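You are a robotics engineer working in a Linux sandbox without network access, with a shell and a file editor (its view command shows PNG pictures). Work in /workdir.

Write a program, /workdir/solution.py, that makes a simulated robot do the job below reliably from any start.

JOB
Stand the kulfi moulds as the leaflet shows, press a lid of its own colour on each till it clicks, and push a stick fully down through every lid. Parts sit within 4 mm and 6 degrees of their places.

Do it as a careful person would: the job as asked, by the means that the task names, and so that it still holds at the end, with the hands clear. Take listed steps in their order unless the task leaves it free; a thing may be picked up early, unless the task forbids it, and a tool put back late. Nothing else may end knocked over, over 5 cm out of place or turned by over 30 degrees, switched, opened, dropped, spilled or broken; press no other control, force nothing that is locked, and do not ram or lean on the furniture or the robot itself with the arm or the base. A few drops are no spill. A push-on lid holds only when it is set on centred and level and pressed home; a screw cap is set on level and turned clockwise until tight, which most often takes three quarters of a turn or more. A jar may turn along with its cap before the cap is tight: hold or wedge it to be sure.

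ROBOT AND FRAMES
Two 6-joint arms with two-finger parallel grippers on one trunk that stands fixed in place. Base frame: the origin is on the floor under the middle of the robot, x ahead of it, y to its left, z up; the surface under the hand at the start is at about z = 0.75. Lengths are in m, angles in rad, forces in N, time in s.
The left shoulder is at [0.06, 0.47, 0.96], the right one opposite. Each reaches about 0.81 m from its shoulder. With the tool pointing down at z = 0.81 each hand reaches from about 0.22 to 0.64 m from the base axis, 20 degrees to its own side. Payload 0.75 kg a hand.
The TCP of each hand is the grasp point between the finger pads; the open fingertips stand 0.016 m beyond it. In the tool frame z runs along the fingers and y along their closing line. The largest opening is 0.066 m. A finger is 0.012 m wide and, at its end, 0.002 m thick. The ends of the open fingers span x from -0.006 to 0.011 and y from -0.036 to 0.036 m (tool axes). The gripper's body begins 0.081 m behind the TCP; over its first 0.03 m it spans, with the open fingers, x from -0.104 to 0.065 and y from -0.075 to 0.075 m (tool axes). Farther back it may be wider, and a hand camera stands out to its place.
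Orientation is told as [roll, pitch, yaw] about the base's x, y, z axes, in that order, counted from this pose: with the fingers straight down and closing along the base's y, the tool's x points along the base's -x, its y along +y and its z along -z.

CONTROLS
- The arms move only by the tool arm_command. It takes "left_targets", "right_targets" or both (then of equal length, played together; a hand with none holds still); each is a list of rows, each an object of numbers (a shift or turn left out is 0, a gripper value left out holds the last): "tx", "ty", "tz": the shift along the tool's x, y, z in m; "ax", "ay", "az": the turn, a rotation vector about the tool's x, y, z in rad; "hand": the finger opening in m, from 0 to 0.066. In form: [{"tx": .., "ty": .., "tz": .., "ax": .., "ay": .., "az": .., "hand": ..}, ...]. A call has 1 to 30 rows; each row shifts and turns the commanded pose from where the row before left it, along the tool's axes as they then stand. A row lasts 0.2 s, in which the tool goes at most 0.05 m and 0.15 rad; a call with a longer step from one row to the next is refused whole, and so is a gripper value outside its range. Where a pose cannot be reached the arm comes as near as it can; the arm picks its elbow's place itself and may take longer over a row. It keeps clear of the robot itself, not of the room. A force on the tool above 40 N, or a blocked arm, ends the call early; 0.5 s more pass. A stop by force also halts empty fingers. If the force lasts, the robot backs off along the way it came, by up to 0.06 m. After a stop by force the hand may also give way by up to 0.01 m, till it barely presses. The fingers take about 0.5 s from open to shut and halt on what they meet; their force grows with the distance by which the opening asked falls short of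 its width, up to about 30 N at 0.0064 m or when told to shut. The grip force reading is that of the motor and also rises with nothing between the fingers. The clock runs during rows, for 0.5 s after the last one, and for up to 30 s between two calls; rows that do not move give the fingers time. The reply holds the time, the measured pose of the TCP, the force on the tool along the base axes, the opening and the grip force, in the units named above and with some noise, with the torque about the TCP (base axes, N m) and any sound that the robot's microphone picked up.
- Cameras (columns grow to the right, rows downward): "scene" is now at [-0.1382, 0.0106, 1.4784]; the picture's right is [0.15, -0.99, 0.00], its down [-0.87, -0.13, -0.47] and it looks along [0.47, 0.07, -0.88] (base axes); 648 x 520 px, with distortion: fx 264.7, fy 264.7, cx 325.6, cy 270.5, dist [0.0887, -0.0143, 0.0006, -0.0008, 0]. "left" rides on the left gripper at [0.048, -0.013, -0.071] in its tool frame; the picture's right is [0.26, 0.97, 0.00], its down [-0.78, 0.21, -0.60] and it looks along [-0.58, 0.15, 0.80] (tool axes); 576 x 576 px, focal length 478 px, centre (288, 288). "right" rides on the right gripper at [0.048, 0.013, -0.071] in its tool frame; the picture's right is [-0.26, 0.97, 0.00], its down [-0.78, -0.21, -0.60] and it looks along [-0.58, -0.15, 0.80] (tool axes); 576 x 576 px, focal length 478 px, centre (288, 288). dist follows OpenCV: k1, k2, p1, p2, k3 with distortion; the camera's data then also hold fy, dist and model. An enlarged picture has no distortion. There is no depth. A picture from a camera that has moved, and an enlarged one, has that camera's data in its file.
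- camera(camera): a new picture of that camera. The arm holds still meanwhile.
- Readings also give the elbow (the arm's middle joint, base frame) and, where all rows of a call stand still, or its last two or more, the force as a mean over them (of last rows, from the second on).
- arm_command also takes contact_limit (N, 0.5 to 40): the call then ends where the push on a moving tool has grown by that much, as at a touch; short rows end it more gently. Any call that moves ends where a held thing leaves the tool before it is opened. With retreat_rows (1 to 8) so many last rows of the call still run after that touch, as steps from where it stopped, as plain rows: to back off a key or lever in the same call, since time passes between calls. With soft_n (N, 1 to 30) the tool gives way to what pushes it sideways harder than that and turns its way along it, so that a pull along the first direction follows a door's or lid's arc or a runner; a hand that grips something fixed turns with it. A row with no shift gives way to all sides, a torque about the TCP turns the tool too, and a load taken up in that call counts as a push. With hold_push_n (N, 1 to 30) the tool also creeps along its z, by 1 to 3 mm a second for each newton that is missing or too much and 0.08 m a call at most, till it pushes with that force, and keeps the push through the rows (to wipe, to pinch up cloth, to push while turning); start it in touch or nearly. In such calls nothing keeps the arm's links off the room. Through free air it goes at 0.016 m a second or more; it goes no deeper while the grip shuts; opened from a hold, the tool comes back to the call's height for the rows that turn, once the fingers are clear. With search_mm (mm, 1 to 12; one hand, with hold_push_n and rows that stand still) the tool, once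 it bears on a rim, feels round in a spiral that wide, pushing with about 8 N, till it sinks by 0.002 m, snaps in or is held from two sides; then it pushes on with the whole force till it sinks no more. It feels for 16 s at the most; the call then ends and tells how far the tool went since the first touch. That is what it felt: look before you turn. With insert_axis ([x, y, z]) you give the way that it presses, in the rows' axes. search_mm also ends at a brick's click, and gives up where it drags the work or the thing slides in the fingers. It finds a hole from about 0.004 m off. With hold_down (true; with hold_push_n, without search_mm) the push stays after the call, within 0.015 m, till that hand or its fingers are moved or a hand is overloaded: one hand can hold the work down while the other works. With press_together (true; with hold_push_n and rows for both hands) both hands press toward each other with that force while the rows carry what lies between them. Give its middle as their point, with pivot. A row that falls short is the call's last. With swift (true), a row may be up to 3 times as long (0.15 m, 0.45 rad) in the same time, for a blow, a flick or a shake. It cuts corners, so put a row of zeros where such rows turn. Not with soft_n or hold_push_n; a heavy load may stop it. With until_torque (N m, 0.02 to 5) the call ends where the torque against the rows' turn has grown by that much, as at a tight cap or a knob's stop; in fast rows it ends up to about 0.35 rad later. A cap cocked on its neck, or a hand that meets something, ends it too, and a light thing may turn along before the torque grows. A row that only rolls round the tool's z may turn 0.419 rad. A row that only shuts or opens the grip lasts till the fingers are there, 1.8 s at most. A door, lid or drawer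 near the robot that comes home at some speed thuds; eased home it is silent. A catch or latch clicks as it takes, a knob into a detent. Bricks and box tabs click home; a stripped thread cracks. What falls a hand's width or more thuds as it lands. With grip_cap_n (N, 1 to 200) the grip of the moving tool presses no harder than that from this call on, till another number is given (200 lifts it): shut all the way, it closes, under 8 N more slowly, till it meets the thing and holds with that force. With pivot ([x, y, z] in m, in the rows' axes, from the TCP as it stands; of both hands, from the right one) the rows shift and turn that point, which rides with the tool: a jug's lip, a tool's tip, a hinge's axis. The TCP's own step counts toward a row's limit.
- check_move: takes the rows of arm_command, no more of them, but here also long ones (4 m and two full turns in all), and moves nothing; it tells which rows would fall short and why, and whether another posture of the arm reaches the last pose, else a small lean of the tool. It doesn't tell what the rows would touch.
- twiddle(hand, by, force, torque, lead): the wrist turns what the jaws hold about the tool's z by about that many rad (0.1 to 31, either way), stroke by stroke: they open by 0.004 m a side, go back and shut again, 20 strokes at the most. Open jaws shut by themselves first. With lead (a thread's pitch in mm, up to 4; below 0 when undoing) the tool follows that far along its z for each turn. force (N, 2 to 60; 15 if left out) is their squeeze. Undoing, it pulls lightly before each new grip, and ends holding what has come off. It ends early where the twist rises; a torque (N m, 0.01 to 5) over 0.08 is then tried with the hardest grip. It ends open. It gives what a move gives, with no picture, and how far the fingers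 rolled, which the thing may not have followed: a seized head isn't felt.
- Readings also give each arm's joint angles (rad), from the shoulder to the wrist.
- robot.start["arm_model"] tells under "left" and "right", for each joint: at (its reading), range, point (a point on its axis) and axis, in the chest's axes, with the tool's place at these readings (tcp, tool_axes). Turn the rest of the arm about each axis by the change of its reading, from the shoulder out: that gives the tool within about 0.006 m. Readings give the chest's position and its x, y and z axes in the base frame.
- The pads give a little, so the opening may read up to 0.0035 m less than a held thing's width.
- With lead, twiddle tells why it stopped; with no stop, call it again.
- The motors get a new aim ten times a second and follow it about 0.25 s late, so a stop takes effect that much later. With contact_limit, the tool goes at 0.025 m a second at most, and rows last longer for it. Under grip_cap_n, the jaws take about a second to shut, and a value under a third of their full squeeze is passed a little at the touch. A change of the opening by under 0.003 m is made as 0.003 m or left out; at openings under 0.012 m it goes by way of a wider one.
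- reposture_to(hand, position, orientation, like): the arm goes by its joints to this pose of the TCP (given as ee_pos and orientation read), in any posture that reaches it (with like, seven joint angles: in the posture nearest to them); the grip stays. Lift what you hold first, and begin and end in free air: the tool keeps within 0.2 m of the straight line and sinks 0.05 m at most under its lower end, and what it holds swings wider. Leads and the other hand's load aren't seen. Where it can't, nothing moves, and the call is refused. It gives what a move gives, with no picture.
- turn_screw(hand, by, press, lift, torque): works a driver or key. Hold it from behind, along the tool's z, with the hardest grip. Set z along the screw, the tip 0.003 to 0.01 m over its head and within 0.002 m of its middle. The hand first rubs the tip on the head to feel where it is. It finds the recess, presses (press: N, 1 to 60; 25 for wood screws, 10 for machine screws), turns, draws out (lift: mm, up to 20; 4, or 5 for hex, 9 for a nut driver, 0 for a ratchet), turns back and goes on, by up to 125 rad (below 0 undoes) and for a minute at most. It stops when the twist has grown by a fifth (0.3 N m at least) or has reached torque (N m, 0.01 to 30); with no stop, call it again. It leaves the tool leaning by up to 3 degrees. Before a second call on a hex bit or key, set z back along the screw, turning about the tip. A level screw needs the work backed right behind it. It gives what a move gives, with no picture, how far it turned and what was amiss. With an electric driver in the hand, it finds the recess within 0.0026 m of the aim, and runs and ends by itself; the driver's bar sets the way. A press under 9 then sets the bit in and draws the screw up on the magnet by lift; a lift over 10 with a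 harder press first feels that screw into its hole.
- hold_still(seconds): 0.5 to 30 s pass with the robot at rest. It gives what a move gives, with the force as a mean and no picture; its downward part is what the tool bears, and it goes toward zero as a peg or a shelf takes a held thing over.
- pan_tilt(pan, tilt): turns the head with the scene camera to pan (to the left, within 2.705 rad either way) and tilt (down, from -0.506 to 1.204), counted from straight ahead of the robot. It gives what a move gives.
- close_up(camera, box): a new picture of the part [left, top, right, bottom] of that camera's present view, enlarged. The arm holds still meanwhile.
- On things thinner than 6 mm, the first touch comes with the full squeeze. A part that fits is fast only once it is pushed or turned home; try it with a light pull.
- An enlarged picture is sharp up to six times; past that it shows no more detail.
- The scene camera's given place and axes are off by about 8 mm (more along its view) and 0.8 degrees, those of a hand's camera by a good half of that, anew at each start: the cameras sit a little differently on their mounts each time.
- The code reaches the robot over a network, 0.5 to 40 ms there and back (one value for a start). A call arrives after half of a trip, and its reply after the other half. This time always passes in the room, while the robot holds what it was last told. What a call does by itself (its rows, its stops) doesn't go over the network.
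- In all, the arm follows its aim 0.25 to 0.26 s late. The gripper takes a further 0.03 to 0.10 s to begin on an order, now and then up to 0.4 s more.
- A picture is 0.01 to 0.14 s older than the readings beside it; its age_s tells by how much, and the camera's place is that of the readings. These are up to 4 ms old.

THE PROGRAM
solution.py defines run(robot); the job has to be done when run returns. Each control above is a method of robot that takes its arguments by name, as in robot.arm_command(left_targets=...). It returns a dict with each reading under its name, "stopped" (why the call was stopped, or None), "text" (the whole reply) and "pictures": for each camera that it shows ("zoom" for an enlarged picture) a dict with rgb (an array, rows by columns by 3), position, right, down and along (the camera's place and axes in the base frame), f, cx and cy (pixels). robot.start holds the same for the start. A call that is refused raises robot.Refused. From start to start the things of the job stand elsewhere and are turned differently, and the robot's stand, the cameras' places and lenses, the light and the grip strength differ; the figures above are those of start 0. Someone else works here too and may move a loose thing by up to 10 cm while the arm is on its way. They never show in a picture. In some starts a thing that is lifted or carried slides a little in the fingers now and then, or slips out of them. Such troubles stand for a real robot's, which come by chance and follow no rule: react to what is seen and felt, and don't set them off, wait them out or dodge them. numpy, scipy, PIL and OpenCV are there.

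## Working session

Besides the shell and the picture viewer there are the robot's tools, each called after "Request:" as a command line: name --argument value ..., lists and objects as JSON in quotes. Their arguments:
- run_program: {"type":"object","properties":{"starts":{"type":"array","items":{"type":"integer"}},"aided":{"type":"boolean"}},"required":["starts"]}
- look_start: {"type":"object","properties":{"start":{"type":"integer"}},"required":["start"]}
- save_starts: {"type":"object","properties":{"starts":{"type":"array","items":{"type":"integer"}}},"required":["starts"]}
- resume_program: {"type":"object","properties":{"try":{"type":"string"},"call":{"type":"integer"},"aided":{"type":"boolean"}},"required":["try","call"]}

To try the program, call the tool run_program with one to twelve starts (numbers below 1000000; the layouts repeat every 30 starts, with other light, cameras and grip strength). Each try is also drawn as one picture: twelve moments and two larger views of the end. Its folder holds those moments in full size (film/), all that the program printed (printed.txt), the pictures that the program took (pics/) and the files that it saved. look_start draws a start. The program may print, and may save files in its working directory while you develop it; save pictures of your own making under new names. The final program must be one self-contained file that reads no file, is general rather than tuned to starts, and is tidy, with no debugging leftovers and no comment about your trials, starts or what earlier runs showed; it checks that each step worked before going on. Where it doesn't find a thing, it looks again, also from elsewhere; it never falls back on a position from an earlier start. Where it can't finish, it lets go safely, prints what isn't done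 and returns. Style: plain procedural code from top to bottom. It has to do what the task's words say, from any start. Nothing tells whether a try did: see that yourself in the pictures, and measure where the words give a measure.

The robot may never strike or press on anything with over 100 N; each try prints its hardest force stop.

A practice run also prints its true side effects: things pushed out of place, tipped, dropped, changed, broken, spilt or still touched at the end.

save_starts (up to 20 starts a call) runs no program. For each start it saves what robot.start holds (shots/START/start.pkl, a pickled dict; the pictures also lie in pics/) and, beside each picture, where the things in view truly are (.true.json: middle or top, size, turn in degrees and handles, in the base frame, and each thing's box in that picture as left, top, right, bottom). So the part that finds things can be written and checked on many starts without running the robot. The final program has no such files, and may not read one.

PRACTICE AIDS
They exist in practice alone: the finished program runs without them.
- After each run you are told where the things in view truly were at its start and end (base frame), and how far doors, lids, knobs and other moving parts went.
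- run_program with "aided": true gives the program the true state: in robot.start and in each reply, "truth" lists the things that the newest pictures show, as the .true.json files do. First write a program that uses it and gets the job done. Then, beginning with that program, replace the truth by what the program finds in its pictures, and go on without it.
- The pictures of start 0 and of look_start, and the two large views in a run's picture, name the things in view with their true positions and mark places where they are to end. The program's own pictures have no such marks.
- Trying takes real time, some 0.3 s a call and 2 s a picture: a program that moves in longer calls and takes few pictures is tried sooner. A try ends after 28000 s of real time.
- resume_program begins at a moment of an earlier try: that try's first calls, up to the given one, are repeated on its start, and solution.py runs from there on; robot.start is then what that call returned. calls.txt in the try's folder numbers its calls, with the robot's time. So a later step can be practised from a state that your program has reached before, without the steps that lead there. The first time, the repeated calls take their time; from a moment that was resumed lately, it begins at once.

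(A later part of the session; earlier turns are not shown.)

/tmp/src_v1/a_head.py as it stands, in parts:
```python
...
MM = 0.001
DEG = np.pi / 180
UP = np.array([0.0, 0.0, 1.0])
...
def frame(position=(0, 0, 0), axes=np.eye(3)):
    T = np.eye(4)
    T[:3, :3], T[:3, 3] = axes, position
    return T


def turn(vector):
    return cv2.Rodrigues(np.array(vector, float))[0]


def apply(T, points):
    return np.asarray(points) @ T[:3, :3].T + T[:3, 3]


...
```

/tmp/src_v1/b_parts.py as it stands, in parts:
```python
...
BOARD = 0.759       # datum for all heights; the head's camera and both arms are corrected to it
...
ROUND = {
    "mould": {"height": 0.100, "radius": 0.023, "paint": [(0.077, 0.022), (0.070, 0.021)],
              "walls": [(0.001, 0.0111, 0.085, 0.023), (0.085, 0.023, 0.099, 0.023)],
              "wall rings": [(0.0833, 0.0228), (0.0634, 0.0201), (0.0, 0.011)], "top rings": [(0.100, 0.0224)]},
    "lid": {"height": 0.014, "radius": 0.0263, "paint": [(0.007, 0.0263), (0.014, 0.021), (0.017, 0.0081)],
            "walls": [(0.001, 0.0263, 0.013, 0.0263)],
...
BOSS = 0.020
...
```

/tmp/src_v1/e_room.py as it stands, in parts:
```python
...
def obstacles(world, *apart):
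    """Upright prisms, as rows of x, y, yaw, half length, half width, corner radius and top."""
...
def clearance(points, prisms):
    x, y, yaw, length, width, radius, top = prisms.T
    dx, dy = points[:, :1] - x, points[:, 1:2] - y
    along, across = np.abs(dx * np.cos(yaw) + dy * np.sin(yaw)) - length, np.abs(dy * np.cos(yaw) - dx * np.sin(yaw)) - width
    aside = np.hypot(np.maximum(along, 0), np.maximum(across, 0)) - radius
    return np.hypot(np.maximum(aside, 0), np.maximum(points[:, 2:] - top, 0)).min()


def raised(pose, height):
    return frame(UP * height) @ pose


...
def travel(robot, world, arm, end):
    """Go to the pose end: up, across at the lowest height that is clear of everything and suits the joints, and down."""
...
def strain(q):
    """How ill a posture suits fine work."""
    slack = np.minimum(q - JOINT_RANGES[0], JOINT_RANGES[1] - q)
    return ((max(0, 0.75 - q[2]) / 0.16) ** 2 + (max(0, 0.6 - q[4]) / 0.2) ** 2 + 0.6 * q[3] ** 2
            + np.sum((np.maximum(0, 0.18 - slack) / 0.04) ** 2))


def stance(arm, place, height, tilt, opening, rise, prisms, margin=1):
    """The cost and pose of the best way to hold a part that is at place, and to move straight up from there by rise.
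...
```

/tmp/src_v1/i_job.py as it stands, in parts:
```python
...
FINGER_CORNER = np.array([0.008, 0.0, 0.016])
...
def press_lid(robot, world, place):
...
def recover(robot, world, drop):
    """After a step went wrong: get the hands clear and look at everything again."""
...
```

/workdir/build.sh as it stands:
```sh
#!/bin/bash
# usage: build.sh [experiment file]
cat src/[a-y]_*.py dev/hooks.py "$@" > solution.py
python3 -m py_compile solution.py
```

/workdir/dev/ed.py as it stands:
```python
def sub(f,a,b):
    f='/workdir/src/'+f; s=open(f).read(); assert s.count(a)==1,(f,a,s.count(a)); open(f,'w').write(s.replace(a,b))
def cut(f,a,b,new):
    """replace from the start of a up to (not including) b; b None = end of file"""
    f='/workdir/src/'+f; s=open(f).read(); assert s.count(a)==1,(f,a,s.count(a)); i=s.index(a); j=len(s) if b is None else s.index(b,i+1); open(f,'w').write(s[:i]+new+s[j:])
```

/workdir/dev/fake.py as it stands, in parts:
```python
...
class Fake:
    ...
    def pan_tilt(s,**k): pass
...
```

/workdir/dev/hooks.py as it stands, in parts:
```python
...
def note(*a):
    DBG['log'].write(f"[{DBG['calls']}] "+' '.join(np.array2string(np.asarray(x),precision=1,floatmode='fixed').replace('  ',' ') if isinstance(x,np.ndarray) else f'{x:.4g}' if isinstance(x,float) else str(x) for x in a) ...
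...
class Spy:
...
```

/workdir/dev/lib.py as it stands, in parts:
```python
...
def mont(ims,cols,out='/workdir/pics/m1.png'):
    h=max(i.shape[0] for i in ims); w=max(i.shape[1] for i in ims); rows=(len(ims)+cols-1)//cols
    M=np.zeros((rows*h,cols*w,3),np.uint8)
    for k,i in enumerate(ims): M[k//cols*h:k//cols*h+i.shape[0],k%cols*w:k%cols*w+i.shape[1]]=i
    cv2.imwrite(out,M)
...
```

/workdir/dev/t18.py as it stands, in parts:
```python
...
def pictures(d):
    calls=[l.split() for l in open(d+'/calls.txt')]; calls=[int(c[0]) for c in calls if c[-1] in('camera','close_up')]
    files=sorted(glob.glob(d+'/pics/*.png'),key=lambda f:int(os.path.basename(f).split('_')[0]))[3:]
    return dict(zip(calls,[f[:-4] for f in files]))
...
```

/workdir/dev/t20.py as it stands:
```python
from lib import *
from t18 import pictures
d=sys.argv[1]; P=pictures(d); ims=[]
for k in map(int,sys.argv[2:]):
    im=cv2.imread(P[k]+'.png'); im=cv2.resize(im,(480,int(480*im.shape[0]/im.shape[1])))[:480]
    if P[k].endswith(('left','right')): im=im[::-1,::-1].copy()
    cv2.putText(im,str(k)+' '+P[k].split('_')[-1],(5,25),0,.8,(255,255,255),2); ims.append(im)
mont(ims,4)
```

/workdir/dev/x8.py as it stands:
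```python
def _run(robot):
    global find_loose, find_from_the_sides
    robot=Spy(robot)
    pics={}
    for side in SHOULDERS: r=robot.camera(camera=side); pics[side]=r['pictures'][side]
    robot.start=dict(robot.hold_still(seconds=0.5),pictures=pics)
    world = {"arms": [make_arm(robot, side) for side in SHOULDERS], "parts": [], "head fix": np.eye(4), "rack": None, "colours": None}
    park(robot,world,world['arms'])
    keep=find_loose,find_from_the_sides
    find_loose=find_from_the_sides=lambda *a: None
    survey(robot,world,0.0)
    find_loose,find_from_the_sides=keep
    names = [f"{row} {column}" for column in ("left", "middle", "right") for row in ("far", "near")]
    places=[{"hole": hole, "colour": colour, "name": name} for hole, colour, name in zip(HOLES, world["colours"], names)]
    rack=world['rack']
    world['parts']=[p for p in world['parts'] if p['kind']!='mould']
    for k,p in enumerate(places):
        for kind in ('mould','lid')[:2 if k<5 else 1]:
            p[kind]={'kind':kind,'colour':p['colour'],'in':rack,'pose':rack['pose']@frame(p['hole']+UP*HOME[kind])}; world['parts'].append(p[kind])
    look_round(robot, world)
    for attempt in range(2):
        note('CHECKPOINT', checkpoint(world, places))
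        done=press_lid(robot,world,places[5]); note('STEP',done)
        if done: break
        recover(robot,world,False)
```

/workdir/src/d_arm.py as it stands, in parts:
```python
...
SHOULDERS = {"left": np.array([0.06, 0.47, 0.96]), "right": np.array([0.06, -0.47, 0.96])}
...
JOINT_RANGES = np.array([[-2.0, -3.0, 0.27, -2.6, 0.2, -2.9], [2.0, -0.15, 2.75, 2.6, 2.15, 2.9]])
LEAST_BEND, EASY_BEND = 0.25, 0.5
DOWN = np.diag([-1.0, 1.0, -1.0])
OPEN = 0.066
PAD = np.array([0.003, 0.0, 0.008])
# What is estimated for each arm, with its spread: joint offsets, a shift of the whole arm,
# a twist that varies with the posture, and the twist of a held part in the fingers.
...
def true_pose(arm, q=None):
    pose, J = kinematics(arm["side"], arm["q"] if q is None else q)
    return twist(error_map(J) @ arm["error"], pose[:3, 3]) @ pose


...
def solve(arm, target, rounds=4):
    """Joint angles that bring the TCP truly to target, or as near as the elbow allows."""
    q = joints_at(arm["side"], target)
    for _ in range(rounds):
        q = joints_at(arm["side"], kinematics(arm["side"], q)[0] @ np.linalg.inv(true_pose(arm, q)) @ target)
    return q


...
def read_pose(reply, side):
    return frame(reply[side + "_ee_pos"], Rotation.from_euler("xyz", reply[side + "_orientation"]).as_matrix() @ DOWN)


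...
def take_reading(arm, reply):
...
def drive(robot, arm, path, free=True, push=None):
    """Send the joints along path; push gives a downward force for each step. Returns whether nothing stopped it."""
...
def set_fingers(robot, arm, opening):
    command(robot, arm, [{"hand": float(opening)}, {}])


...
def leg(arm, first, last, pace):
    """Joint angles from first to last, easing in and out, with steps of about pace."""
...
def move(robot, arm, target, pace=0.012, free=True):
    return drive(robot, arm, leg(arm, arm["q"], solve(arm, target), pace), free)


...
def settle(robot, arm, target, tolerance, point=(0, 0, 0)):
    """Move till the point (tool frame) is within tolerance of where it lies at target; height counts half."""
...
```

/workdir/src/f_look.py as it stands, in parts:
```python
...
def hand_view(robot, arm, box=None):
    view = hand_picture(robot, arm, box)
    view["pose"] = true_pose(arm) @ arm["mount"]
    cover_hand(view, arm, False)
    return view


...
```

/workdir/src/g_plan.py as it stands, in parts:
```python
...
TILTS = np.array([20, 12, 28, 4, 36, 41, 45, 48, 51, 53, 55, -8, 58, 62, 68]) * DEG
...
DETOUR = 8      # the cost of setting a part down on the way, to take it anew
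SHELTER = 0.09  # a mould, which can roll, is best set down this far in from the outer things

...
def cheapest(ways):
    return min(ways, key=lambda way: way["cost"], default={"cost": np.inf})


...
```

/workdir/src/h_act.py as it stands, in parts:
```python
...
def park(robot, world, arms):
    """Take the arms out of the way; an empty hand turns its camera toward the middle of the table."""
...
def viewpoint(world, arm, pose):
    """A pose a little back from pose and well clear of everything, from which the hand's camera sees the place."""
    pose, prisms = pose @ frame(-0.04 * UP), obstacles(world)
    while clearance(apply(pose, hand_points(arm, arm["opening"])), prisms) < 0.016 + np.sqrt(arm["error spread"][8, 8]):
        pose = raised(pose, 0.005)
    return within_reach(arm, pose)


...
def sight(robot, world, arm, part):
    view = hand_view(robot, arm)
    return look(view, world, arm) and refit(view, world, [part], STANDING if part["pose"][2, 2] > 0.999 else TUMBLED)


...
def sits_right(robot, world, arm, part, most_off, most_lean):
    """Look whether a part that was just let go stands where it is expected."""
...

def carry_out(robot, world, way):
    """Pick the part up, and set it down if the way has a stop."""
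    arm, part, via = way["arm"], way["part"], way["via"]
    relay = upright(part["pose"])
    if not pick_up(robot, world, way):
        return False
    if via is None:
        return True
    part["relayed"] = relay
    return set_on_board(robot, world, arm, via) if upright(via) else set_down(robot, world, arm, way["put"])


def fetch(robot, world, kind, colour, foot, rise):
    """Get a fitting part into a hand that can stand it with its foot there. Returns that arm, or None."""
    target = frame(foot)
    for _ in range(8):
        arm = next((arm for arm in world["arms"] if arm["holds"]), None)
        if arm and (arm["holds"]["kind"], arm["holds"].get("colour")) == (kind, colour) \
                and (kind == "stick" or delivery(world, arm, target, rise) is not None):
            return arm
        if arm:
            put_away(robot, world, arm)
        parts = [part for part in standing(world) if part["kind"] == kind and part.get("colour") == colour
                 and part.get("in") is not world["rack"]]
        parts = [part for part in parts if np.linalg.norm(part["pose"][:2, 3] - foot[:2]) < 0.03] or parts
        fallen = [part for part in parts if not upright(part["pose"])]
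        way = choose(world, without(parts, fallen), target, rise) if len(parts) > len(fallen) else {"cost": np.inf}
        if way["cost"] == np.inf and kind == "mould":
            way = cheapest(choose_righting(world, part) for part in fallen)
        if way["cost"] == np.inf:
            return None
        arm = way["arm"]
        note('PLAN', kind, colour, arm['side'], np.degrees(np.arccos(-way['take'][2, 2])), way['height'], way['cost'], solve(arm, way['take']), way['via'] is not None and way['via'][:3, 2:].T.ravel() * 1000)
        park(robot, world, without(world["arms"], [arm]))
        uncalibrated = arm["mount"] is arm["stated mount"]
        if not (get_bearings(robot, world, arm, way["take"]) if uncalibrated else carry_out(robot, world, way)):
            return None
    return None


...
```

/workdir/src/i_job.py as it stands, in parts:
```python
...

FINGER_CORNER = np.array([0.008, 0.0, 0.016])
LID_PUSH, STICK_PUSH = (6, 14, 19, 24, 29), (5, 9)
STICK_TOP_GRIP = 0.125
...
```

```bash
cd /workdir/dev && python3 - <<'E'
from ed import *
sub('e_room.py',"np.sum((np.maximum(0, 0.18 - slack) / 0.04) ** 2))","np.sum((np.maximum(0, EASY_SLACK - slack) / 0.04) ** 2))")
sub('d_arm.py',"LEAST_BEND, EASY_BEND = 0.25, 0.5\n","EASY_SLACK = np.array([0.18, 0.10, 0.18, 0.18, 0.18, 0.18])\nLEAST_BEND, EASY_BEND = 0.25, 0.5\n")
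sub('d_arm.py',"PAD = np.array([0.003, 0.0, 0.008])\n","PAD, FINGER_CORNER = np.array([0.003, 0.0, 0.008]), np.array([0.008, 0.0, 0.016])\n")
sub('i_job.py',"FINGER_CORNER = np.array([0.008, 0.0, 0.016])\n","")
sub('g_plan.py',"SHELTER = 0.09 ","SLIDING_OPENING, SLIDING_PUSH = 0.012, 5\nSHELTER = 0.09 ")
open('/workdir/src/g_plan.py','a').write('''

def fingertips_at(arm, point, prisms):
    """The best pose in which the fingertips rest at point, or None."""
    stances = [stance(arm, frame(point), 0.008, tilt, SLIDING_OPENING, 0.01, prisms, 0) for tilt in TILTS]
    pose = min(stances, key=lambda item: item[0])[1]
    return None if pose is None else frame(point - pose[:3, :3] @ FINGER_CORNER, pose[:3, :3])


def choose_sliding(world, lid):
    """A way to draw a lid that can't be grasped over the board toward the nearer arm, with the fingertips on its top."""
    place, prisms = lid["pose"][:3, 3], obstacles(world, lid)
    arm = min(world["arms"], key=lambda arm: np.linalg.norm(place - SHOULDERS[arm["side"]]))
    inward = (SHOULDERS[arm["side"]] - place) * [1, 1, 0]
    inward /= np.linalg.norm(inward)
    spot = place + UP * ROUND["lid"]["height"] + 0.017 * inward
    take = fingertips_at(arm, spot, prisms) if place[2] < BOARD + 0.005 else None
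    for angle in np.array([0, 30, -30, 60, -60]) * DEG:
        shift = 0.05 * turn(UP * angle) @ inward
        if take is not None and clearance(place + np.outer([0.5, 1], shift), prisms) > 0.032:
            put = fingertips_at(arm, spot + shift, prisms)
            if put is not None:
                return {"cost": DETOUR, "arm": arm, "part": lid, "take": take, "put": put, "slide": shift}
    return {"cost": np.inf}
''')
sub('h_act.py','''def carry_out(robot, world, way):
    """Pick the part up, and set it down if the way has a stop."""
''','''def slide(robot, world, way):
    """Rest the fingertips on a lid and draw it along. Returns whether it is then seen where it was to go."""
    arm, lid, planned = way["arm"], way["part"], way["part"]["pose"][:3, 3]
    if not (travel(robot, world, arm, viewpoint(world, arm, way["take"])) and sight(robot, world, arm, lid)):
        return False
    set_fingers(robot, arm, SLIDING_OPENING)
    take, put = (frame(lid["pose"][:3, 3] - planned) @ way[key] for key in ("take", "put"))
    if not (travel(robot, world, arm, raised(take, 0.012)) and sight(robot, world, arm, lid)
            and settle(robot, arm, raised(take, 0.004), 0.002, FINGER_CORNER)):
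        return False
    path = [solve(arm, take)] * 3 + leg(arm, solve(arm, take), solve(arm, put), 0.006)
    drive(robot, arm, path, free=False, push=[SLIDING_PUSH] * len(path))
    move(robot, arm, raised(put, 0.025), free=False)
    set_fingers(robot, arm, OPEN)
    lid["pose"] = frame(way["slide"]) @ lid["pose"]
    return sits_right(robot, world, arm, lid, 0.008, 5 * DEG)


def carry_out(robot, world, way):
    """Slide the part, or pick it up and set it down if the way has a stop."""
    if "slide" in way:
        return slide(robot, world, way)
''')
sub('h_act.py','''        if way["cost"] == np.inf:
            return None
''','''        if way["cost"] == np.inf and kind == "lid":
            way = cheapest(choose_sliding(world, part) for part in parts)
        if way["cost"] == np.inf:
            return None
''')
sub('h_act.py',"way['height'], way['cost'], solve(arm, way['take']), way['via'] is not None and way['via'][:3, 2:].T.ravel() * 1000)","way.get('height'), way['cost'], solve(arm, way['take']) * 10, way.get('via') is not None and way['via'][:3, 2:].T.ravel() * 1000, way.get('slide'))")
E
cd .. && ./build.sh dev/x8.py
```

```text
(no output)
```

Request:
resume_program --try "027_start158" --call 463 --aided true

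```text
start 158: the program ran to its end; ended at 850 s after 72 calls; force stops 0; side effects: none; picture: runs/031_start158/film.png
truly, at the start (base frame, m): green kulfi mould middle [0.625, 0.25, 0.809], turned -90.0 degrees; bamboo stick middle [0.48, -0.185, 0.832], turned -90.0 degrees; green kulfi mould middle [0.545, 0.175, 0.809], turned -90.0 degrees; bamboo stick middle [0.48, -0.225, 0.832], turned -90.0 degrees; yellow kulfi mould middle [0.545, 0.325, 0.809], turned -90.0 degrees; bamboo stick middle [0.48, -0.265, 0.832], turned -90.0 degrees; yellow kulfi mould middle [0.625, 0.175, 0.809], turned -90.0 degrees; bamboo stick middle [0.48, -0.305, 0.832], turned -90.0 degrees; pink kulfi mould middle [0.625, 0.325, 0.809], turned -90.0 degrees; bamboo stick middle [0.48, -0.345, 0.832], turned -90.0 degrees; pink kulfi mould middle [0.545, 0.25, 0.809], turned -90.0 degrees; bamboo stick middle [0.48, -0.385, 0.832], turned -90.0 degrees; green kulfi lid middle [0.645, -0.29, 0.769], turned 0.0 degrees; green kulfi lid middle [0.645, -0.372, 0.769], turned 0.0 degrees; yellow kulfi lid middle [0.723, -0.372, 0.769], turned 0.0 degrees; yellow kulfi lid middle [0.567, -0.372, 0.769], turned -90.0 degrees
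truly, at the end (base frame, m): green kulfi mould middle [0.572, -0.025, 0.812], turned -56.0 degrees; bamboo stick middle [0.48, -0.185, 0.832], turned -90.0 degrees; green kulfi mould middle [0.652, -0.025, 0.812], turned -88.0 degrees; bamboo stick middle [0.48, -0.225, 0.832], turned -90.0 degrees; yellow kulfi mould middle [0.574, -0.103, 0.812], turned -106.0 degrees; bamboo stick middle [0.48, -0.265, 0.832], turned -90.0 degrees; yellow kulfi mould middle [0.652, -0.103, 0.812], turned -135.0 degrees; bamboo stick middle [0.48, -0.305, 0.832], turned -90.0 degrees; pink kulfi mould middle [0.575, -0.181, 0.812], turned -144.0 degrees; bamboo stick middle [0.48, -0.345, 0.832], turned -90.0 degrees; pink kulfi mould middle [0.653, -0.181, 0.812], turned -138.0 degrees; bamboo stick middle [0.48, -0.385, 0.832], turned -90.0 degrees; green kulfi lid middle [0.572, -0.025, 0.86], turned 9.0 degrees; green kulfi lid middle [0.652, -0.025, 0.86], turned -48.0 degrees; yellow kulfi lid middle [0.652, -0.103, 0.86], turned 0.0 degrees; yellow kulfi lid middle [0.574, -0.103, 0.86], turned 174.0 degrees
```

```bash
cd /workdir; grep -v "confirm\|scan\|colour\|refit mould\|refit rack" runs/031_start158/log.txt | cut -c1-300
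```

```text
[26] SURVEY True [0, 0, 0]
[26] CHECKPOINT t=0 wall=122 cpu=28
[26] PLAN lid pink right 45 None 8 [ 1.7 -2.5 6.1 0.0 4.3 -0.0] False [-0.0 -0.0 0.0]
[28] mount right [-1.7 2.3 3.9 -0.6 3.5 -6.7] 0.9512
[29] look: few points
[29] PLAN lid pink right 45 None 8 [ 1.7 -2.5 6.1 0.0 4.3 -0.0] False [-0.0 -0.0 0.0]
[31] look r 128 0.9219 [ 1.0 10.3 -5.3 -79.3  0.2 55.0] [0.4 1.1 0.4]
[31] refit lid 128 0.9219 [ 0.0 -0.0 -0.0 -0.5 -0.3 -0.0]
[34] look r 99 0.9697 [ 1.3 -1.3 0.8 -7.5 2.9 4.5] [0.3 0.5 0.2]
[34] refit lid 99 0.9697 [ 0.1 0.0 0.1 -0.6 0.7 -0.0]
[37] settle True 3 [-0.1 1.3 0.1]
[42] look r 127 0.1181 [-0.3 -1.5 -0.0 -2.1 0.8 -0.5] [1.5 0.7 1.1]
[42] look r 127 0.09449 [-0.4 0.6 -0.4 1.2 -1.4 0.6] [1.7 0.7 1.3]
[42] look r 116 0.3362 [ 7.5  6.2 12.3 12.8 -80.2 -4.4] [1.5 0.8 1.1]
[42] refit lid 127 0.08661 [ -0.3  3.2 -0.8 -6.9 -15.4  0.0]
[42] STEP False
[52] SURVEY True [0, 0, 0]
[52] CHECKPOINT t=0 wall=266 cpu=47
[52] PLAN lid pink right 48 None 8 [ 1.5 -2.4 6.2 2.3 3.9 -4.1] False [-0.0 -0.0 0.0]
[54] look r 128 0.9453 [-1.1 1.5 -1.0 -0.2 -0.7 2.4] [0.4 1.1 0.4]
[54] refit lid 128 0.9531 [-0.0 -0.0 0.0 0.0 -0.6 -0.0]
[57] look r 104 0.9904 [ 0.5 -0.1 0.3 -2.4 6.7 0.8] [0.3 0.5 0.2]
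[57] refit lid 104 0.9808 [ 0.0 -0.0 0.0 -0.4 1.2 -0.0]
[58] settle True 1 [-1.5 0.9 -0.3]
[62] look r 127 0.1024 [-1.1 1.4 -0.9 2.5 -1.6 1.6] [1.6 0.8 1.2]
[62] look r 127 0.1024 [-1.1 1.1 -0.9 2.4 -1.8 1.3] [1.6 0.8 1.2]
[62] look r 127 0.2598 [ 3.3 -1.6 12.8 13.8 -78.6 -0.9] [1.7 0.9 1.1]
[62] refit lid 127 0.1102 [ -0.9  0.8 -1.0 -6.5 -12.1  0.0]
[62] STEP False
[72] SURVEY True [0, 0, 0]
```

```bash
cd /workdir/dev && grep "confirm lid" ../runs/031_start158/log.txt | cut -c1-150 | tail -5; python3 t20.py ../runs/031_start158 $(python3 -c "
from t18 import pictures
P=pictures('../runs/031_start158'); print(*[k for k in P if P[k].endswith('right')][-6:])") ; ls ../runs/031_start158/pics | grep right; head -3 ../runs/031_start158/calls.txt
```

```text
[26] confirm lid [ 787.5 -347.5 759.0] 0.9 1 [ 3.2 0.2 -0.0 0.0 0.0 0.0]
[52] confirm lid [ 741.4 -355.6 759.1] 0.1154 1 [-1.0 -0.9 -0.0 0.0 -0.0 0.0]
[52] confirm lid [ 787.5 -347.5 759.0] 0.8846 1 [ 2.1 -0.4 -0.0 0.0 0.0 -0.0]
[72] confirm lid [ 740.3 -356.1 759.0] 0.1077 1 [-1.0 -0.7 -0.0 0.0 -0.0 -0.0]
[72] confirm lid [ 787.5 -347.5 759.0] 0.8846 1 [ 2.2 -0.3 -0.0 0.0 0.0 0.0]
512_right.json
512_right.png
538_right.json
538_right.png
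539_right.json
539_right.png
541_right.json
541_right.png
544_right.json
544_right.png
553_right.json
553_right.png
565_right.json
565_right.png
568_right.json
568_right.png
573_right.json
573_right.png
1 4.6 s arm_command
2 9.0 s arm_command
3 10.2 s pan_tilt
```

View /workdir/pics/m1.png

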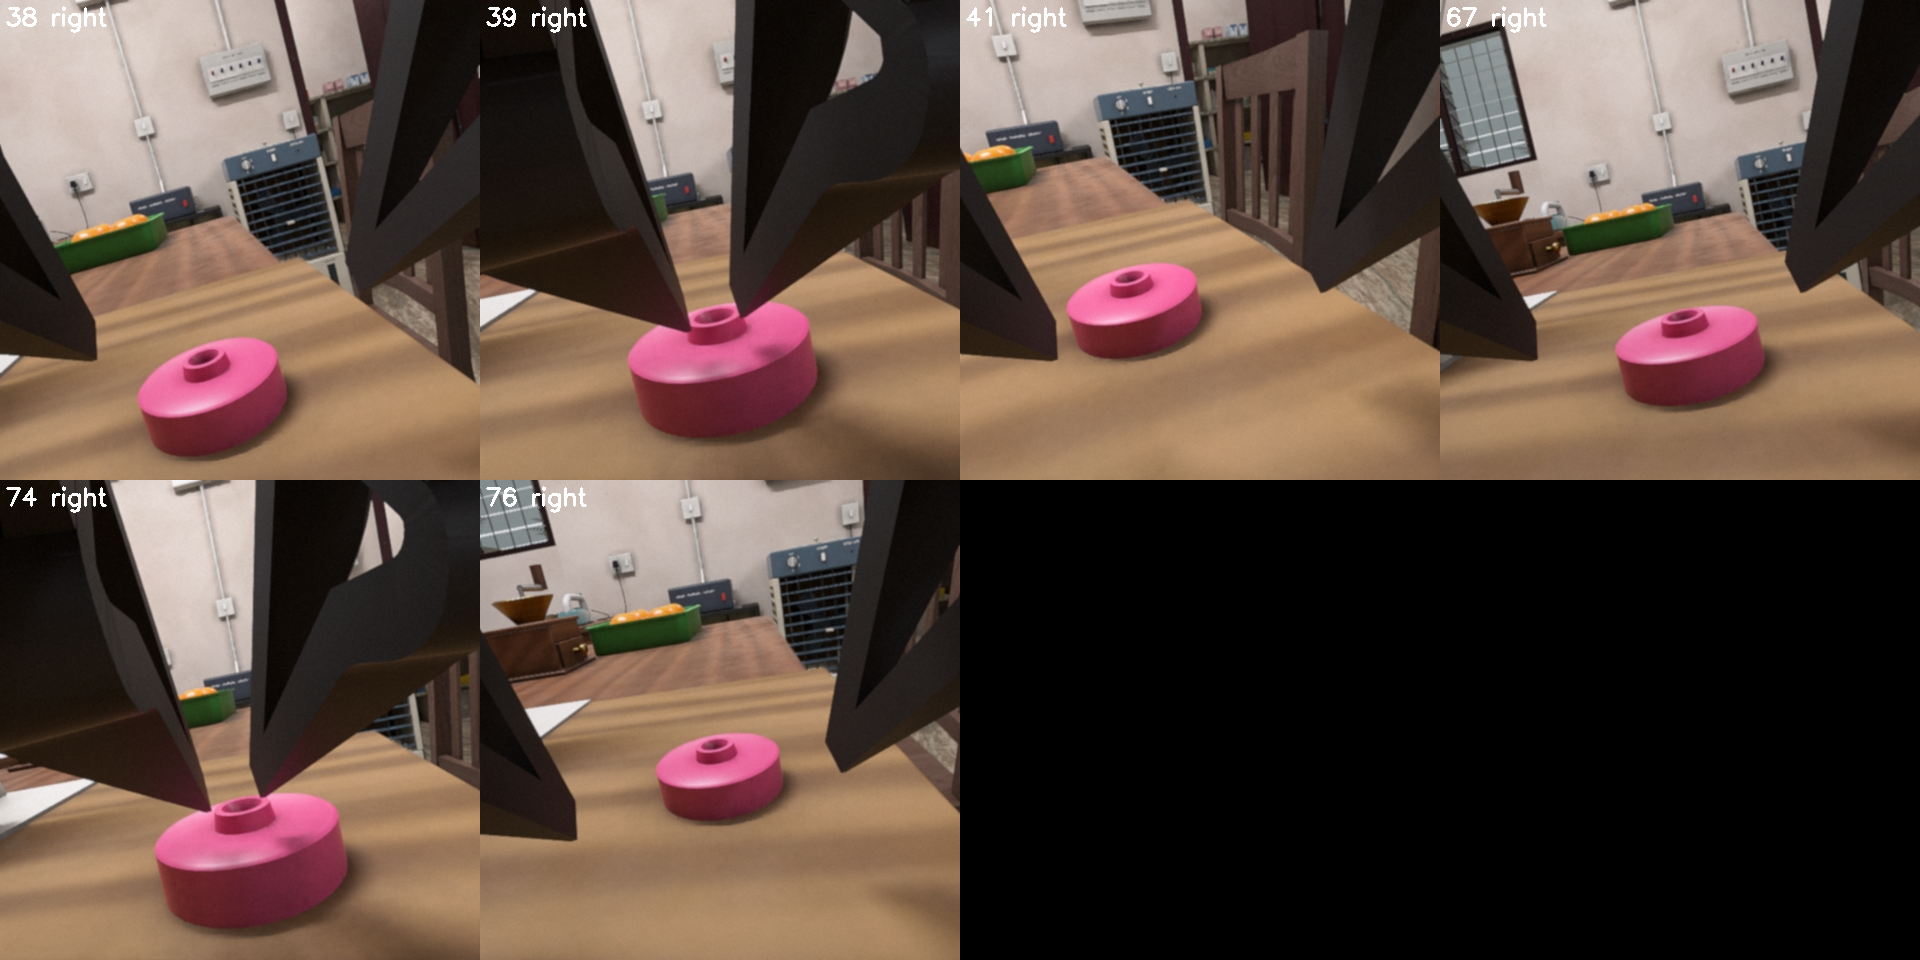

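```bash
cd /workdir && cat > dev/x9.py <<'E'

def _run(robot):
    global drive
    robot=Spy(robot)
    pics={}
    world,places=pickle.loads(zlib.decompress(base64.b64decode(BLOB))); world['views']=[]
    r=robot.hold_still(seconds=0.5)
    for arm in world['arms']:
        take_reading(arm,r); arm['aim']=read_pose(r,arm['side']); arm['parked']=False
    park(robot,world,world['arms']); robot.pan_tilt(pan=0.0,tilt=0.85)
    keep=drive
    def drive(robot,arm,path,free=True,push=None):
        if push is None: return keep(robot,arm,path,free,push)
        for k in range(0,len(path),3):
            keep(robot,arm,path[k:k+3],free,[9]*3)
            r=robot.hold_still(seconds=0.5)
            print(k,np.round(apply(true_pose(arm),FINGER_CORNER),4).tolist(),np.round(apply(true_pose(arm,path[k:k+3][-1]),FINGER_CORNER),4).tolist(),r['right_force'])
            hand_view(robot,arm)
    done=press_lid(robot,world,places[5]); note('STEP',done)
E
python3 - <<'E'
import base64,zlib
open('/tmp/blob.py','w').write("import base64,zlib\nBLOB='"+base64.b64encode(zlib.compress(open('/workdir/runs/031_start158/c0052.pkl','rb').read())).decode()+"'\n")
E
./build.sh /tmp/blob.py dev/x9.py
```

```text
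(no output)
```

Request:
resume_program --try "027_start158" --call 463 --aided true

```text
start 158: the program ran to its end; ended at 766 s after 28 calls; force stops 0; side effects: none; picture: runs/032_start158/film.png
truly, at the start (base frame, m): green kulfi mould middle [0.625, 0.25, 0.809], turned -90.0 degrees; bamboo stick middle [0.48, -0.185, 0.832], turned -90.0 degrees; green kulfi mould middle [0.545, 0.175, 0.809], turned -90.0 degrees; bamboo stick middle [0.48, -0.225, 0.832], turned -90.0 degrees; yellow kulfi mould middle [0.545, 0.325, 0.809], turned -90.0 degrees; bamboo stick middle [0.48, -0.265, 0.832], turned -90.0 degrees; yellow kulfi mould middle [0.625, 0.175, 0.809], turned -90.0 degrees; bamboo stick middle [0.48, -0.305, 0.832], turned -90.0 degrees; pink kulfi mould middle [0.625, 0.325, 0.809], turned -90.0 degrees; bamboo stick middle [0.48, -0.345, 0.832], turned -90.0 degrees; pink kulfi mould middle [0.545, 0.25, 0.809], turned -90.0 degrees; bamboo stick middle [0.48, -0.385, 0.832], turned -90.0 degrees; green kulfi lid middle [0.645, -0.29, 0.769], turned 0.0 degrees; green kulfi lid middle [0.645, -0.372, 0.769], turned 0.0 degrees; yellow kulfi lid middle [0.723, -0.372, 0.769], turned 0.0 degrees; yellow kulfi lid middle [0.567, -0.372, 0.769], turned -90.0 degrees
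truly, at the end (base frame, m): green kulfi mould middle [0.572, -0.025, 0.812], turned -56.0 degrees; bamboo stick middle [0.48, -0.185, 0.832], turned -90.0 degrees; green kulfi mould middle [0.652, -0.025, 0.812], turned -88.0 degrees; bamboo stick middle [0.48, -0.225, 0.832], turned -90.0 degrees; yellow kulfi mould middle [0.574, -0.103, 0.812], turned -106.0 degrees; bamboo stick middle [0.48, -0.265, 0.832], turned -90.0 degrees; yellow kulfi mould middle [0.652, -0.103, 0.812], turned -135.0 degrees; bamboo stick middle [0.48, -0.305, 0.832], turned -90.0 degrees; pink kulfi mould middle [0.575, -0.181, 0.812], turned -144.0 degrees; bamboo stick middle [0.48, -0.345, 0.832], turned -90.0 degrees; pink kulfi mould middle [0.653, -0.181, 0.812], turned -138.0 degrees; bamboo stick middle [0.48, -0.385, 0.832], turned -90.0 degrees; green kulfi lid middle [0.572, -0.025, 0.86], turned 9.0 degrees; green kulfi lid middle [0.652, -0.025, 0.86], turned -48.0 degrees; yellow kulfi lid middle [0.652, -0.103, 0.86], turned 0.0 degrees; yellow kulfi lid middle [0.574, -0.103, 0.86], turned 174.0 degrees
0 [0.7717, -0.3505, 0.7764] [0.7729, -0.3506, 0.773] [-4.9, -0.7, 14.5]
3 [0.7644, -0.3535, 0.7761] [0.7644, -0.3521, 0.7729] [9.4, 0.9, 12.5]
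6 [0.7385, -0.3578, 0.7603] [0.7447, -0.3554, 0.7729] [10.3, 0.1, 6.4]
9 [0.7219, -0.3594, 0.7605] [0.7275, -0.3582, 0.7729] [14.4, 2.1, 5.3]
12 [0.7177, -0.3602, 0.7605] [0.7236, -0.3589, 0.773] [15.9, 1.6, 5.1]
```

```bash
cd /workdir/dev && python3 - <<'E'
from ed import *
sub('g_plan.py',"SLIDING_OPENING, SLIDING_PUSH = 0.012, 5\n","BOSS_OPENING = 0.026\n")
sub('g_plan.py',"tilt, SLIDING_OPENING, 0.01","tilt, BOSS_OPENING, 0.01")
sub('g_plan.py',"""\"\"\"A way to draw a lid that can't be grasped over the board toward the nearer arm, with the fingertips on its top.\"\"\"""","""\"\"\"A way to draw a lid that can't be grasped over the board by its boss, toward the nearer arm.\"\"\"""")
sub('g_plan.py','''    spot = place + UP * ROUND["lid"]["height"] + 0.017 * inward\n''','''    spot = place + UP * ROUND["lid"]["height"] - MM * inward\n''')
cut('h_act.py','def slide(','def carry_out(','''def slide(robot, world, way):
    """Pinch a lid's boss with the fingertips and draw it along. Returns whether it is then seen where it was to go."""
    arm, lid, planned = way["arm"], way["part"], way["part"]["pose"][:3, 3]
    if not (travel(robot, world, arm, viewpoint(world, arm, way["take"])) and sight(robot, world, arm, lid)):
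        return False
    set_fingers(robot, arm, BOSS_OPENING)
    take, put = (frame(lid["pose"][:3, 3] - planned) @ way[key] for key in ("take", "put"))
    if not (travel(robot, world, arm, raised(take, 0.012)) and sight(robot, world, arm, lid)):
        return False
    settle(robot, arm, take, 0.0015, FINGER_CORNER)
    set_fingers(robot, arm, 0)
    note('pinch', arm['opening'])
    move(robot, arm, raised(put, 0.002), pace=0.007, free=False)
    set_fingers(robot, arm, BOSS_OPENING)
    move(robot, arm, raised(put, 0.025))
    set_fingers(robot, arm, OPEN)
    lid["pose"] = frame(way["slide"]) @ lid["pose"]
    return sits_right(robot, world, arm, lid, 0.008, 5 * DEG)


''')
E
cd .. && python3 - <<'E'
s=open('/workdir/dev/x9.py').read()
i=s.index("    keep=drive"); 
open('/workdir/dev/x9.py','w').write(s[:i].replace("    global drive\n","")+'''    for attempt in range(2):
        done=press_lid(robot,world,places[5]); note('STEP',done)
        if done: break
        recover(robot,world,False)
''')
E
./build.sh /tmp/blob.py dev/x9.py
```

```text
(no output)
```

Request:
resume_program --try "027_start158" --call 463 --aided true

```text
start 158: the program ran to its end; ended at 873 s after 107 calls; force stops 0; side effects: kf lid5 is still touched; picture: runs/033_start158/film.png
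truly, at the start (base frame, m): green kulfi mould middle [0.625, 0.25, 0.809], turned -90.0 degrees; bamboo stick middle [0.48, -0.185, 0.832], turned -90.0 degrees; green kulfi mould middle [0.545, 0.175, 0.809], turned -90.0 degrees; bamboo stick middle [0.48, -0.225, 0.832], turned -90.0 degrees; yellow kulfi mould middle [0.545, 0.325, 0.809], turned -90.0 degrees; bamboo stick middle [0.48, -0.265, 0.832], turned -90.0 degrees; yellow kulfi mould middle [0.625, 0.175, 0.809], turned -90.0 degrees; bamboo stick middle [0.48, -0.305, 0.832], turned -90.0 degrees; pink kulfi mould middle [0.625, 0.325, 0.809], turned -90.0 degrees; bamboo stick middle [0.48, -0.345, 0.832], turned -90.0 degrees; pink kulfi mould middle [0.545, 0.25, 0.809], turned -90.0 degrees; bamboo stick middle [0.48, -0.385, 0.832], turned -90.0 degrees; green kulfi lid middle [0.645, -0.29, 0.769], turned 0.0 degrees; green kulfi lid middle [0.645, -0.372, 0.769], turned 0.0 degrees; yellow kulfi lid middle [0.723, -0.372, 0.769], turned 0.0 degrees; yellow kulfi lid middle [0.567, -0.372, 0.769], turned -90.0 degrees
truly, at the end (base frame, m): green kulfi mould middle [0.572, -0.025, 0.812], turned -56.0 degrees; bamboo stick middle [0.48, -0.185, 0.832], turned -90.0 degrees; green kulfi mould middle [0.652, -0.025, 0.812], turned -88.0 degrees; bamboo stick middle [0.48, -0.225, 0.832], turned -90.0 degrees; yellow kulfi mould middle [0.574, -0.103, 0.812], turned -106.0 degrees; bamboo stick middle [0.48, -0.265, 0.832], turned -90.0 degrees; yellow kulfi mould middle [0.652, -0.103, 0.812], turned -135.0 degrees; bamboo stick middle [0.48, -0.305, 0.832], turned -90.0 degrees; pink kulfi mould middle [0.575, -0.181, 0.812], turned -144.0 degrees; bamboo stick middle [0.48, -0.345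, 0.832], turned -90.0 degrees; pink kulfi mould middle [0.653, -0.181, 0.812], turned -138.0 degrees; bamboo stick middle [0.48, -0.385, 0.832], turned -90.0 degrees; green kulfi lid middle [0.572, -0.025, 0.86], turned 9.0 degrees; green kulfi lid middle [0.652, -0.025, 0.86], turned -48.0 degrees; yellow kulfi lid middle [0.652, -0.103, 0.86], turned 0.0 degrees; yellow kulfi lid middle [0.574, -0.103, 0.86], turned 174.0 degrees
```

```bash
cd /workdir; grep -v "confirm\|scan\|colour\|refit mould\|refit rack" runs/033_start158/log.txt | cut -c1-300
```

```text
[4] PLAN lid pink right 53 None 8 [ 1.5 -1.8 5.5 3.3 3.2 -5.0] False [-0.0 -0.0 0.0]
[6] look r 127 0.9921 [-0.2 3.5 -0.7 5.1 -2.9 6.0] [0.4 0.8 0.3]
[6] refit lid 127 0.9921 [ 0.1 -0.0 -0.1 0.2 -0.7 0.0]
[9] look r 118 0.9576 [ 1.1 -0.2 0.4 -2.6 4.4 2.0] [0.4 0.1 0.1]
[9] refit lid 118 0.9576 [ 0.0 0.0 0.0 -0.4 1.3 0.0]
[16] settle False 7 [1.4 0.3 5.4]
[17] pinch 0
[22] look r 70 0.9429 [-6.2 -0.9 8.0 0.8 15.9 4.3] [0.2 0.2 0.1]
[22] refit lid 70 0.9714 [ 0.0 -0.1 0.1 -0.5 2.5 -0.0]
[22] sits [ 0.0 -0.1 0.1] 0.1823
[22] TRUTH yellow kulfi lid est-true [ 88.4 -253.2 -91.0] base None tilt 0 est tilt 0.1823 [0.85, 0.87]
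[22] PLAN lid pink right 35.96 0.0115 2.486 [ 1.9 -3.0 6.5 -0.7 6.3 -0.2] False None
[25] look r 73 0.1918 [ 0.8 -1.3 1.6 -2.5 -3.3 -6.5] [1.2 1.0 0.9]
[25] look r 90 0.2556 [-2.9 5.5 0.2 8.0 -1.7 15.6] [0.8 0.9 0.8]
[25] STEP False
[41] look l 1413 0.796 [ 6.0 -7.2 -11.3 28.4  4.0 -59.9] [1.8 0.9 1.6]
[43] look r 1167 0.1801 [ 2.1 -7.0 -2.4 -39.9 32.2 -15.3] [1.0 1.1 1.7]
[43] look r 1166 0.1825 [ 2.1 -7.1 -2.3 -39.9 32.4 -15.2] [1.0 1.1 1.7]
[43] look r 1165 0.1943 [ 0.8 -8.6 -6.4 -31.8 26.1 -15.6] [1.0 0.9 1.7]
[43] SURVEY False [0, 1, 0]
[54] look l 1408 0.7832 [0.5 0.3 0.0 0.4 0.1 1.0] [1.3 0.6 1.2]
[55] look r 1168 0.169 [ 2.0 -5.8 -2.3 -43.1 29.3 -14.3] [1.0 1.0 1.6]
[55] look r 872 0.132 [ -2.5  9.4  3.6 27.3 -47.5 35.9] [1.6 1.2 2.3]
[55] look r 1160 0.1836 [ 0.4 -7.6 -5.6 -36.5 23.1 -14.1] [1.0 1.0 1.7]
[55] SURVEY False [0, 1, 0]
[65] look l 1399 0.7883 [-0.1 -0.5 -0.2 -1.1 0.4 -3.6] [1.1 0.6 1.0]
[67] look r 1164 0.1668 [ 1.2 -7.7 -3.2 -39.3 31.4 -15.7] [1.1 1.2 1.8]
[67] look r 1158 0.1547 [ -3.3 -0.0 -4.7 -42.5 27.3 -35.0] [1.3 1.5 2.3]
[67] look r 930 0.1214 [ -4.2 12.8 -2.4 43.9  1.8 -10.0] [2.0 1.3 2.9]
[67] SURVEY False [0, 1, 0]
[67] STEP False
[81] look l 1394 0.7917 [ 0.2 -0.2 -0.2 0.3 -0.7 1.5] [1.0 0.5 0.9]
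[82] look r 1179 0.1568 [ 0.9 -5.1 -3.8 -45.3 25.7 -16.2] [1.1 1.3 1.8]
[82] look r 1177 0.1742 [ -0.7 -7.6 -6.5 -39.7 19.7 -14.4] [1.0 1.1 1.8]
[82] look r 1175 0.16 [ 0.7 -8.8 -7.1 -31.0 25.0 -15.5] [1.1 1.1 1.8]
[82] SURVEY False [0, 1, 0]
[92] look l 1393 0.7961 [ 0.2 0.2 -0.0 0.7 -0.4 1.2] [0.9 0.5 0.8]
[94] look r 1120 0.1253 [-2.0 -6.4 -3.7 -7.8 12.3 -7.5] [1.6 1.4 2.4]
[94] look r 1124 0.1174 [-0.6 -7.1 -3.3 -8.2 13.3 -4.9] [1.5 1.3 2.2]
[94] look r 1162 0.1527 [ 5.0 -4.1 -1.3 -0.5 71.0 -49.0] [1.4 1.5 2.2]
[94] SURVEY False [0, 1, 0]
[105] look l 1385 0.7834 [-0.2 -0.4 -0.1 -1.3 0.6 -3.3] [0.9 0.5 0.8]
[107] look r 939 0.1606 [ 4.4  0.1  4.9 17.0 -49.2  2.6] [1.5 1.3 2.0]
[107] look r 928 0.1489 [ 2.7 -1.2  3.3 22.7 -46.2 -8.6] [1.6 1.6 2.1]
[107] look r 927 0.1438 [-2.4 2.6 4.7 49.2 11.5 -9.8] [1.7 1.4 2.5]
[107] SURVEY False [0, 1, 0]
```

```bash
cd /workdir/dev && python3 - <<'E'
from lib import *
fs=sorted(glob.glob('../runs/033_start158/pics/*_right.png'))[:5]
mont([cv2.resize(cv2.imread(f),(400,400))[::-1,::-1] for f in fs],5)
E
```

```text
(no output)
```

View /workdir/pics/m1.png

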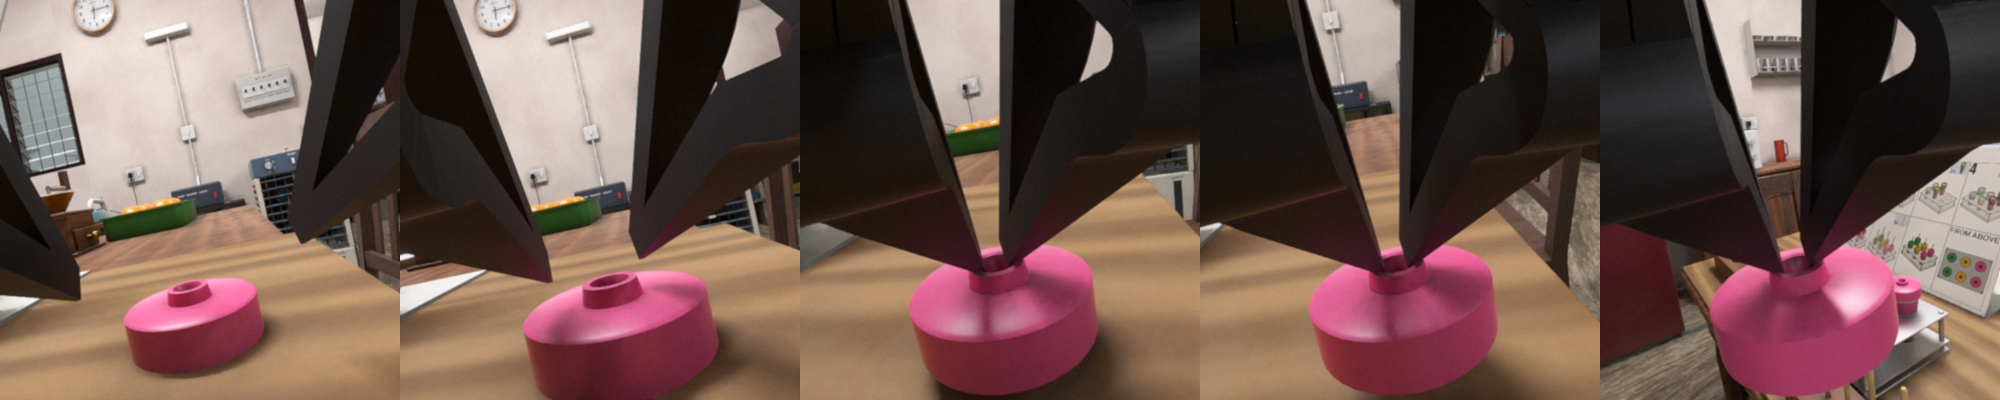

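```bash
cd /workdir/dev && python3 - <<'E'
from ed import *
sub('g_plan.py',"BOSS_OPENING = 0.026\n","")
sub('g_plan.py',"tilt, BOSS_OPENING, 0.01","tilt, 0, 0.01")
sub('g_plan.py',"The best pose in which the fingertips rest at point","The best pose in which the tips of the shut fingers are at point")
sub('g_plan.py',"""over the board by its boss, toward""","""over the board by its hole, toward""")
sub('g_plan.py','''    spot = place + UP * ROUND["lid"]["height"] - MM * inward\n''','''    spot = place + UP * BOSS\n''')
cut('h_act.py','def slide(','def carry_out(','''def slide(robot, world, way):
    """Hook the shut fingertips in a lid's hole and draw it along. Returns whether it is then seen where it was to go."""
    arm, lid, planned = way["arm"], way["part"], way["part"]["pose"][:3, 3]
    if not (travel(robot, world, arm, viewpoint(world, arm, way["take"])) and sight(robot, world, arm, lid)):
        return False
    take, put = (frame(lid["pose"][:3, 3] - planned) @ way[key] for key in ("take", "put"))
    if not (travel(robot, world, arm, raised(take, 0.012)) and sight(robot, world, arm, lid)):
        return False
    set_fingers(robot, arm, 0)
    settle(robot, arm, raised(take, 0.006), 0.0015, FINGER_CORNER)
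    path = [solve(arm, take)] * 4 + leg(arm, solve(arm, take), solve(arm, put), 0.006)
    drive(robot, arm, path, free=False, push=[4] * len(path))
    note('hooked', (apply(true_pose(arm), FINGER_CORNER) - apply(put, FINGER_CORNER)) * 1000)
    lid["pose"] = frame(apply(true_pose(arm), FINGER_CORNER) * [1, 1, 0] + UP * BOARD)
    move(robot, arm, raised(true_pose(arm), 0.025), free=False)
    set_fingers(robot, arm, OPEN)
    return sits_right(robot, world, arm, lid, 0.008, 5 * DEG)


''')
sub('g_plan.py','''"put": put, "slide": shift}''','''"put": put, "slide": True}''')
E
cd .. && ./build.sh /tmp/blob.py dev/x9.py
```

```text
(no output)
```

Request:
resume_program --try "027_start158" --call 463 --aided true

```text
start 158: the program ran to its end; ended at 802 s after 47 calls; force stops 0; side effects: none; picture: runs/034_start158/film.png
truly, at the start (base frame, m): green kulfi mould middle [0.625, 0.25, 0.809], turned -90.0 degrees; bamboo stick middle [0.48, -0.185, 0.832], turned -90.0 degrees; green kulfi mould middle [0.545, 0.175, 0.809], turned -90.0 degrees; bamboo stick middle [0.48, -0.225, 0.832], turned -90.0 degrees; yellow kulfi mould middle [0.545, 0.325, 0.809], turned -90.0 degrees; bamboo stick middle [0.48, -0.265, 0.832], turned -90.0 degrees; yellow kulfi mould middle [0.625, 0.175, 0.809], turned -90.0 degrees; bamboo stick middle [0.48, -0.305, 0.832], turned -90.0 degrees; pink kulfi mould middle [0.625, 0.325, 0.809], turned -90.0 degrees; bamboo stick middle [0.48, -0.345, 0.832], turned -90.0 degrees; pink kulfi mould middle [0.545, 0.25, 0.809], turned -90.0 degrees; bamboo stick middle [0.48, -0.385, 0.832], turned -90.0 degrees; green kulfi lid middle [0.645, -0.29, 0.769], turned 0.0 degrees; green kulfi lid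 middle [0.645, -0.372, 0.769], turned 0.0 degrees; yellow kulfi lid middle [0.723, -0.372, 0.769], turned 0.0 degrees; yellow kulfi lid middle [0.567, -0.372, 0.769], turned -90.0 degrees
truly, at the end (base frame, m): green kulfi mould middle [0.572, -0.025, 0.812], turned -56.0 degrees; bamboo stick middle [0.48, -0.185, 0.832], turned -90.0 degrees; green kulfi mould middle [0.652, -0.025, 0.812], turned -88.0 degrees; bamboo stick middle [0.48, -0.225, 0.832], turned -90.0 degrees; yellow kulfi mould middle [0.574, -0.104, 0.812], turned -106.0 degrees; bamboo stick middle [0.48, -0.265, 0.832], turned -90.0 degrees; yellow kulfi mould middle [0.652, -0.103, 0.812], turned -135.0 degrees; bamboo stick middle [0.48, -0.305, 0.832], turned -90.0 degrees; pink kulfi mould middle [0.575, -0.181, 0.812], turned -144.0 degrees; bamboo stick middle [0.48, -0.345, 0.832], turned -90.0 degrees; pink kulfi mould middle [0.653, -0.181, 0.812], turned -138.0 degrees; bamboo stick middle [0.48, -0.385, 0.832], turned -90.0 degrees; green kulfi lid middle [0.572, -0.025, 0.86], turned 9.0 degrees; green kulfi lid middle [0.652, -0.025, 0.86], turned -48.0 degrees; yellow kulfi lid middle [0.652, -0.103, 0.86], turned 0.0 degrees; yellow kulfi lid middle [0.574, -0.104, 0.86], turned 174.0 degrees
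```

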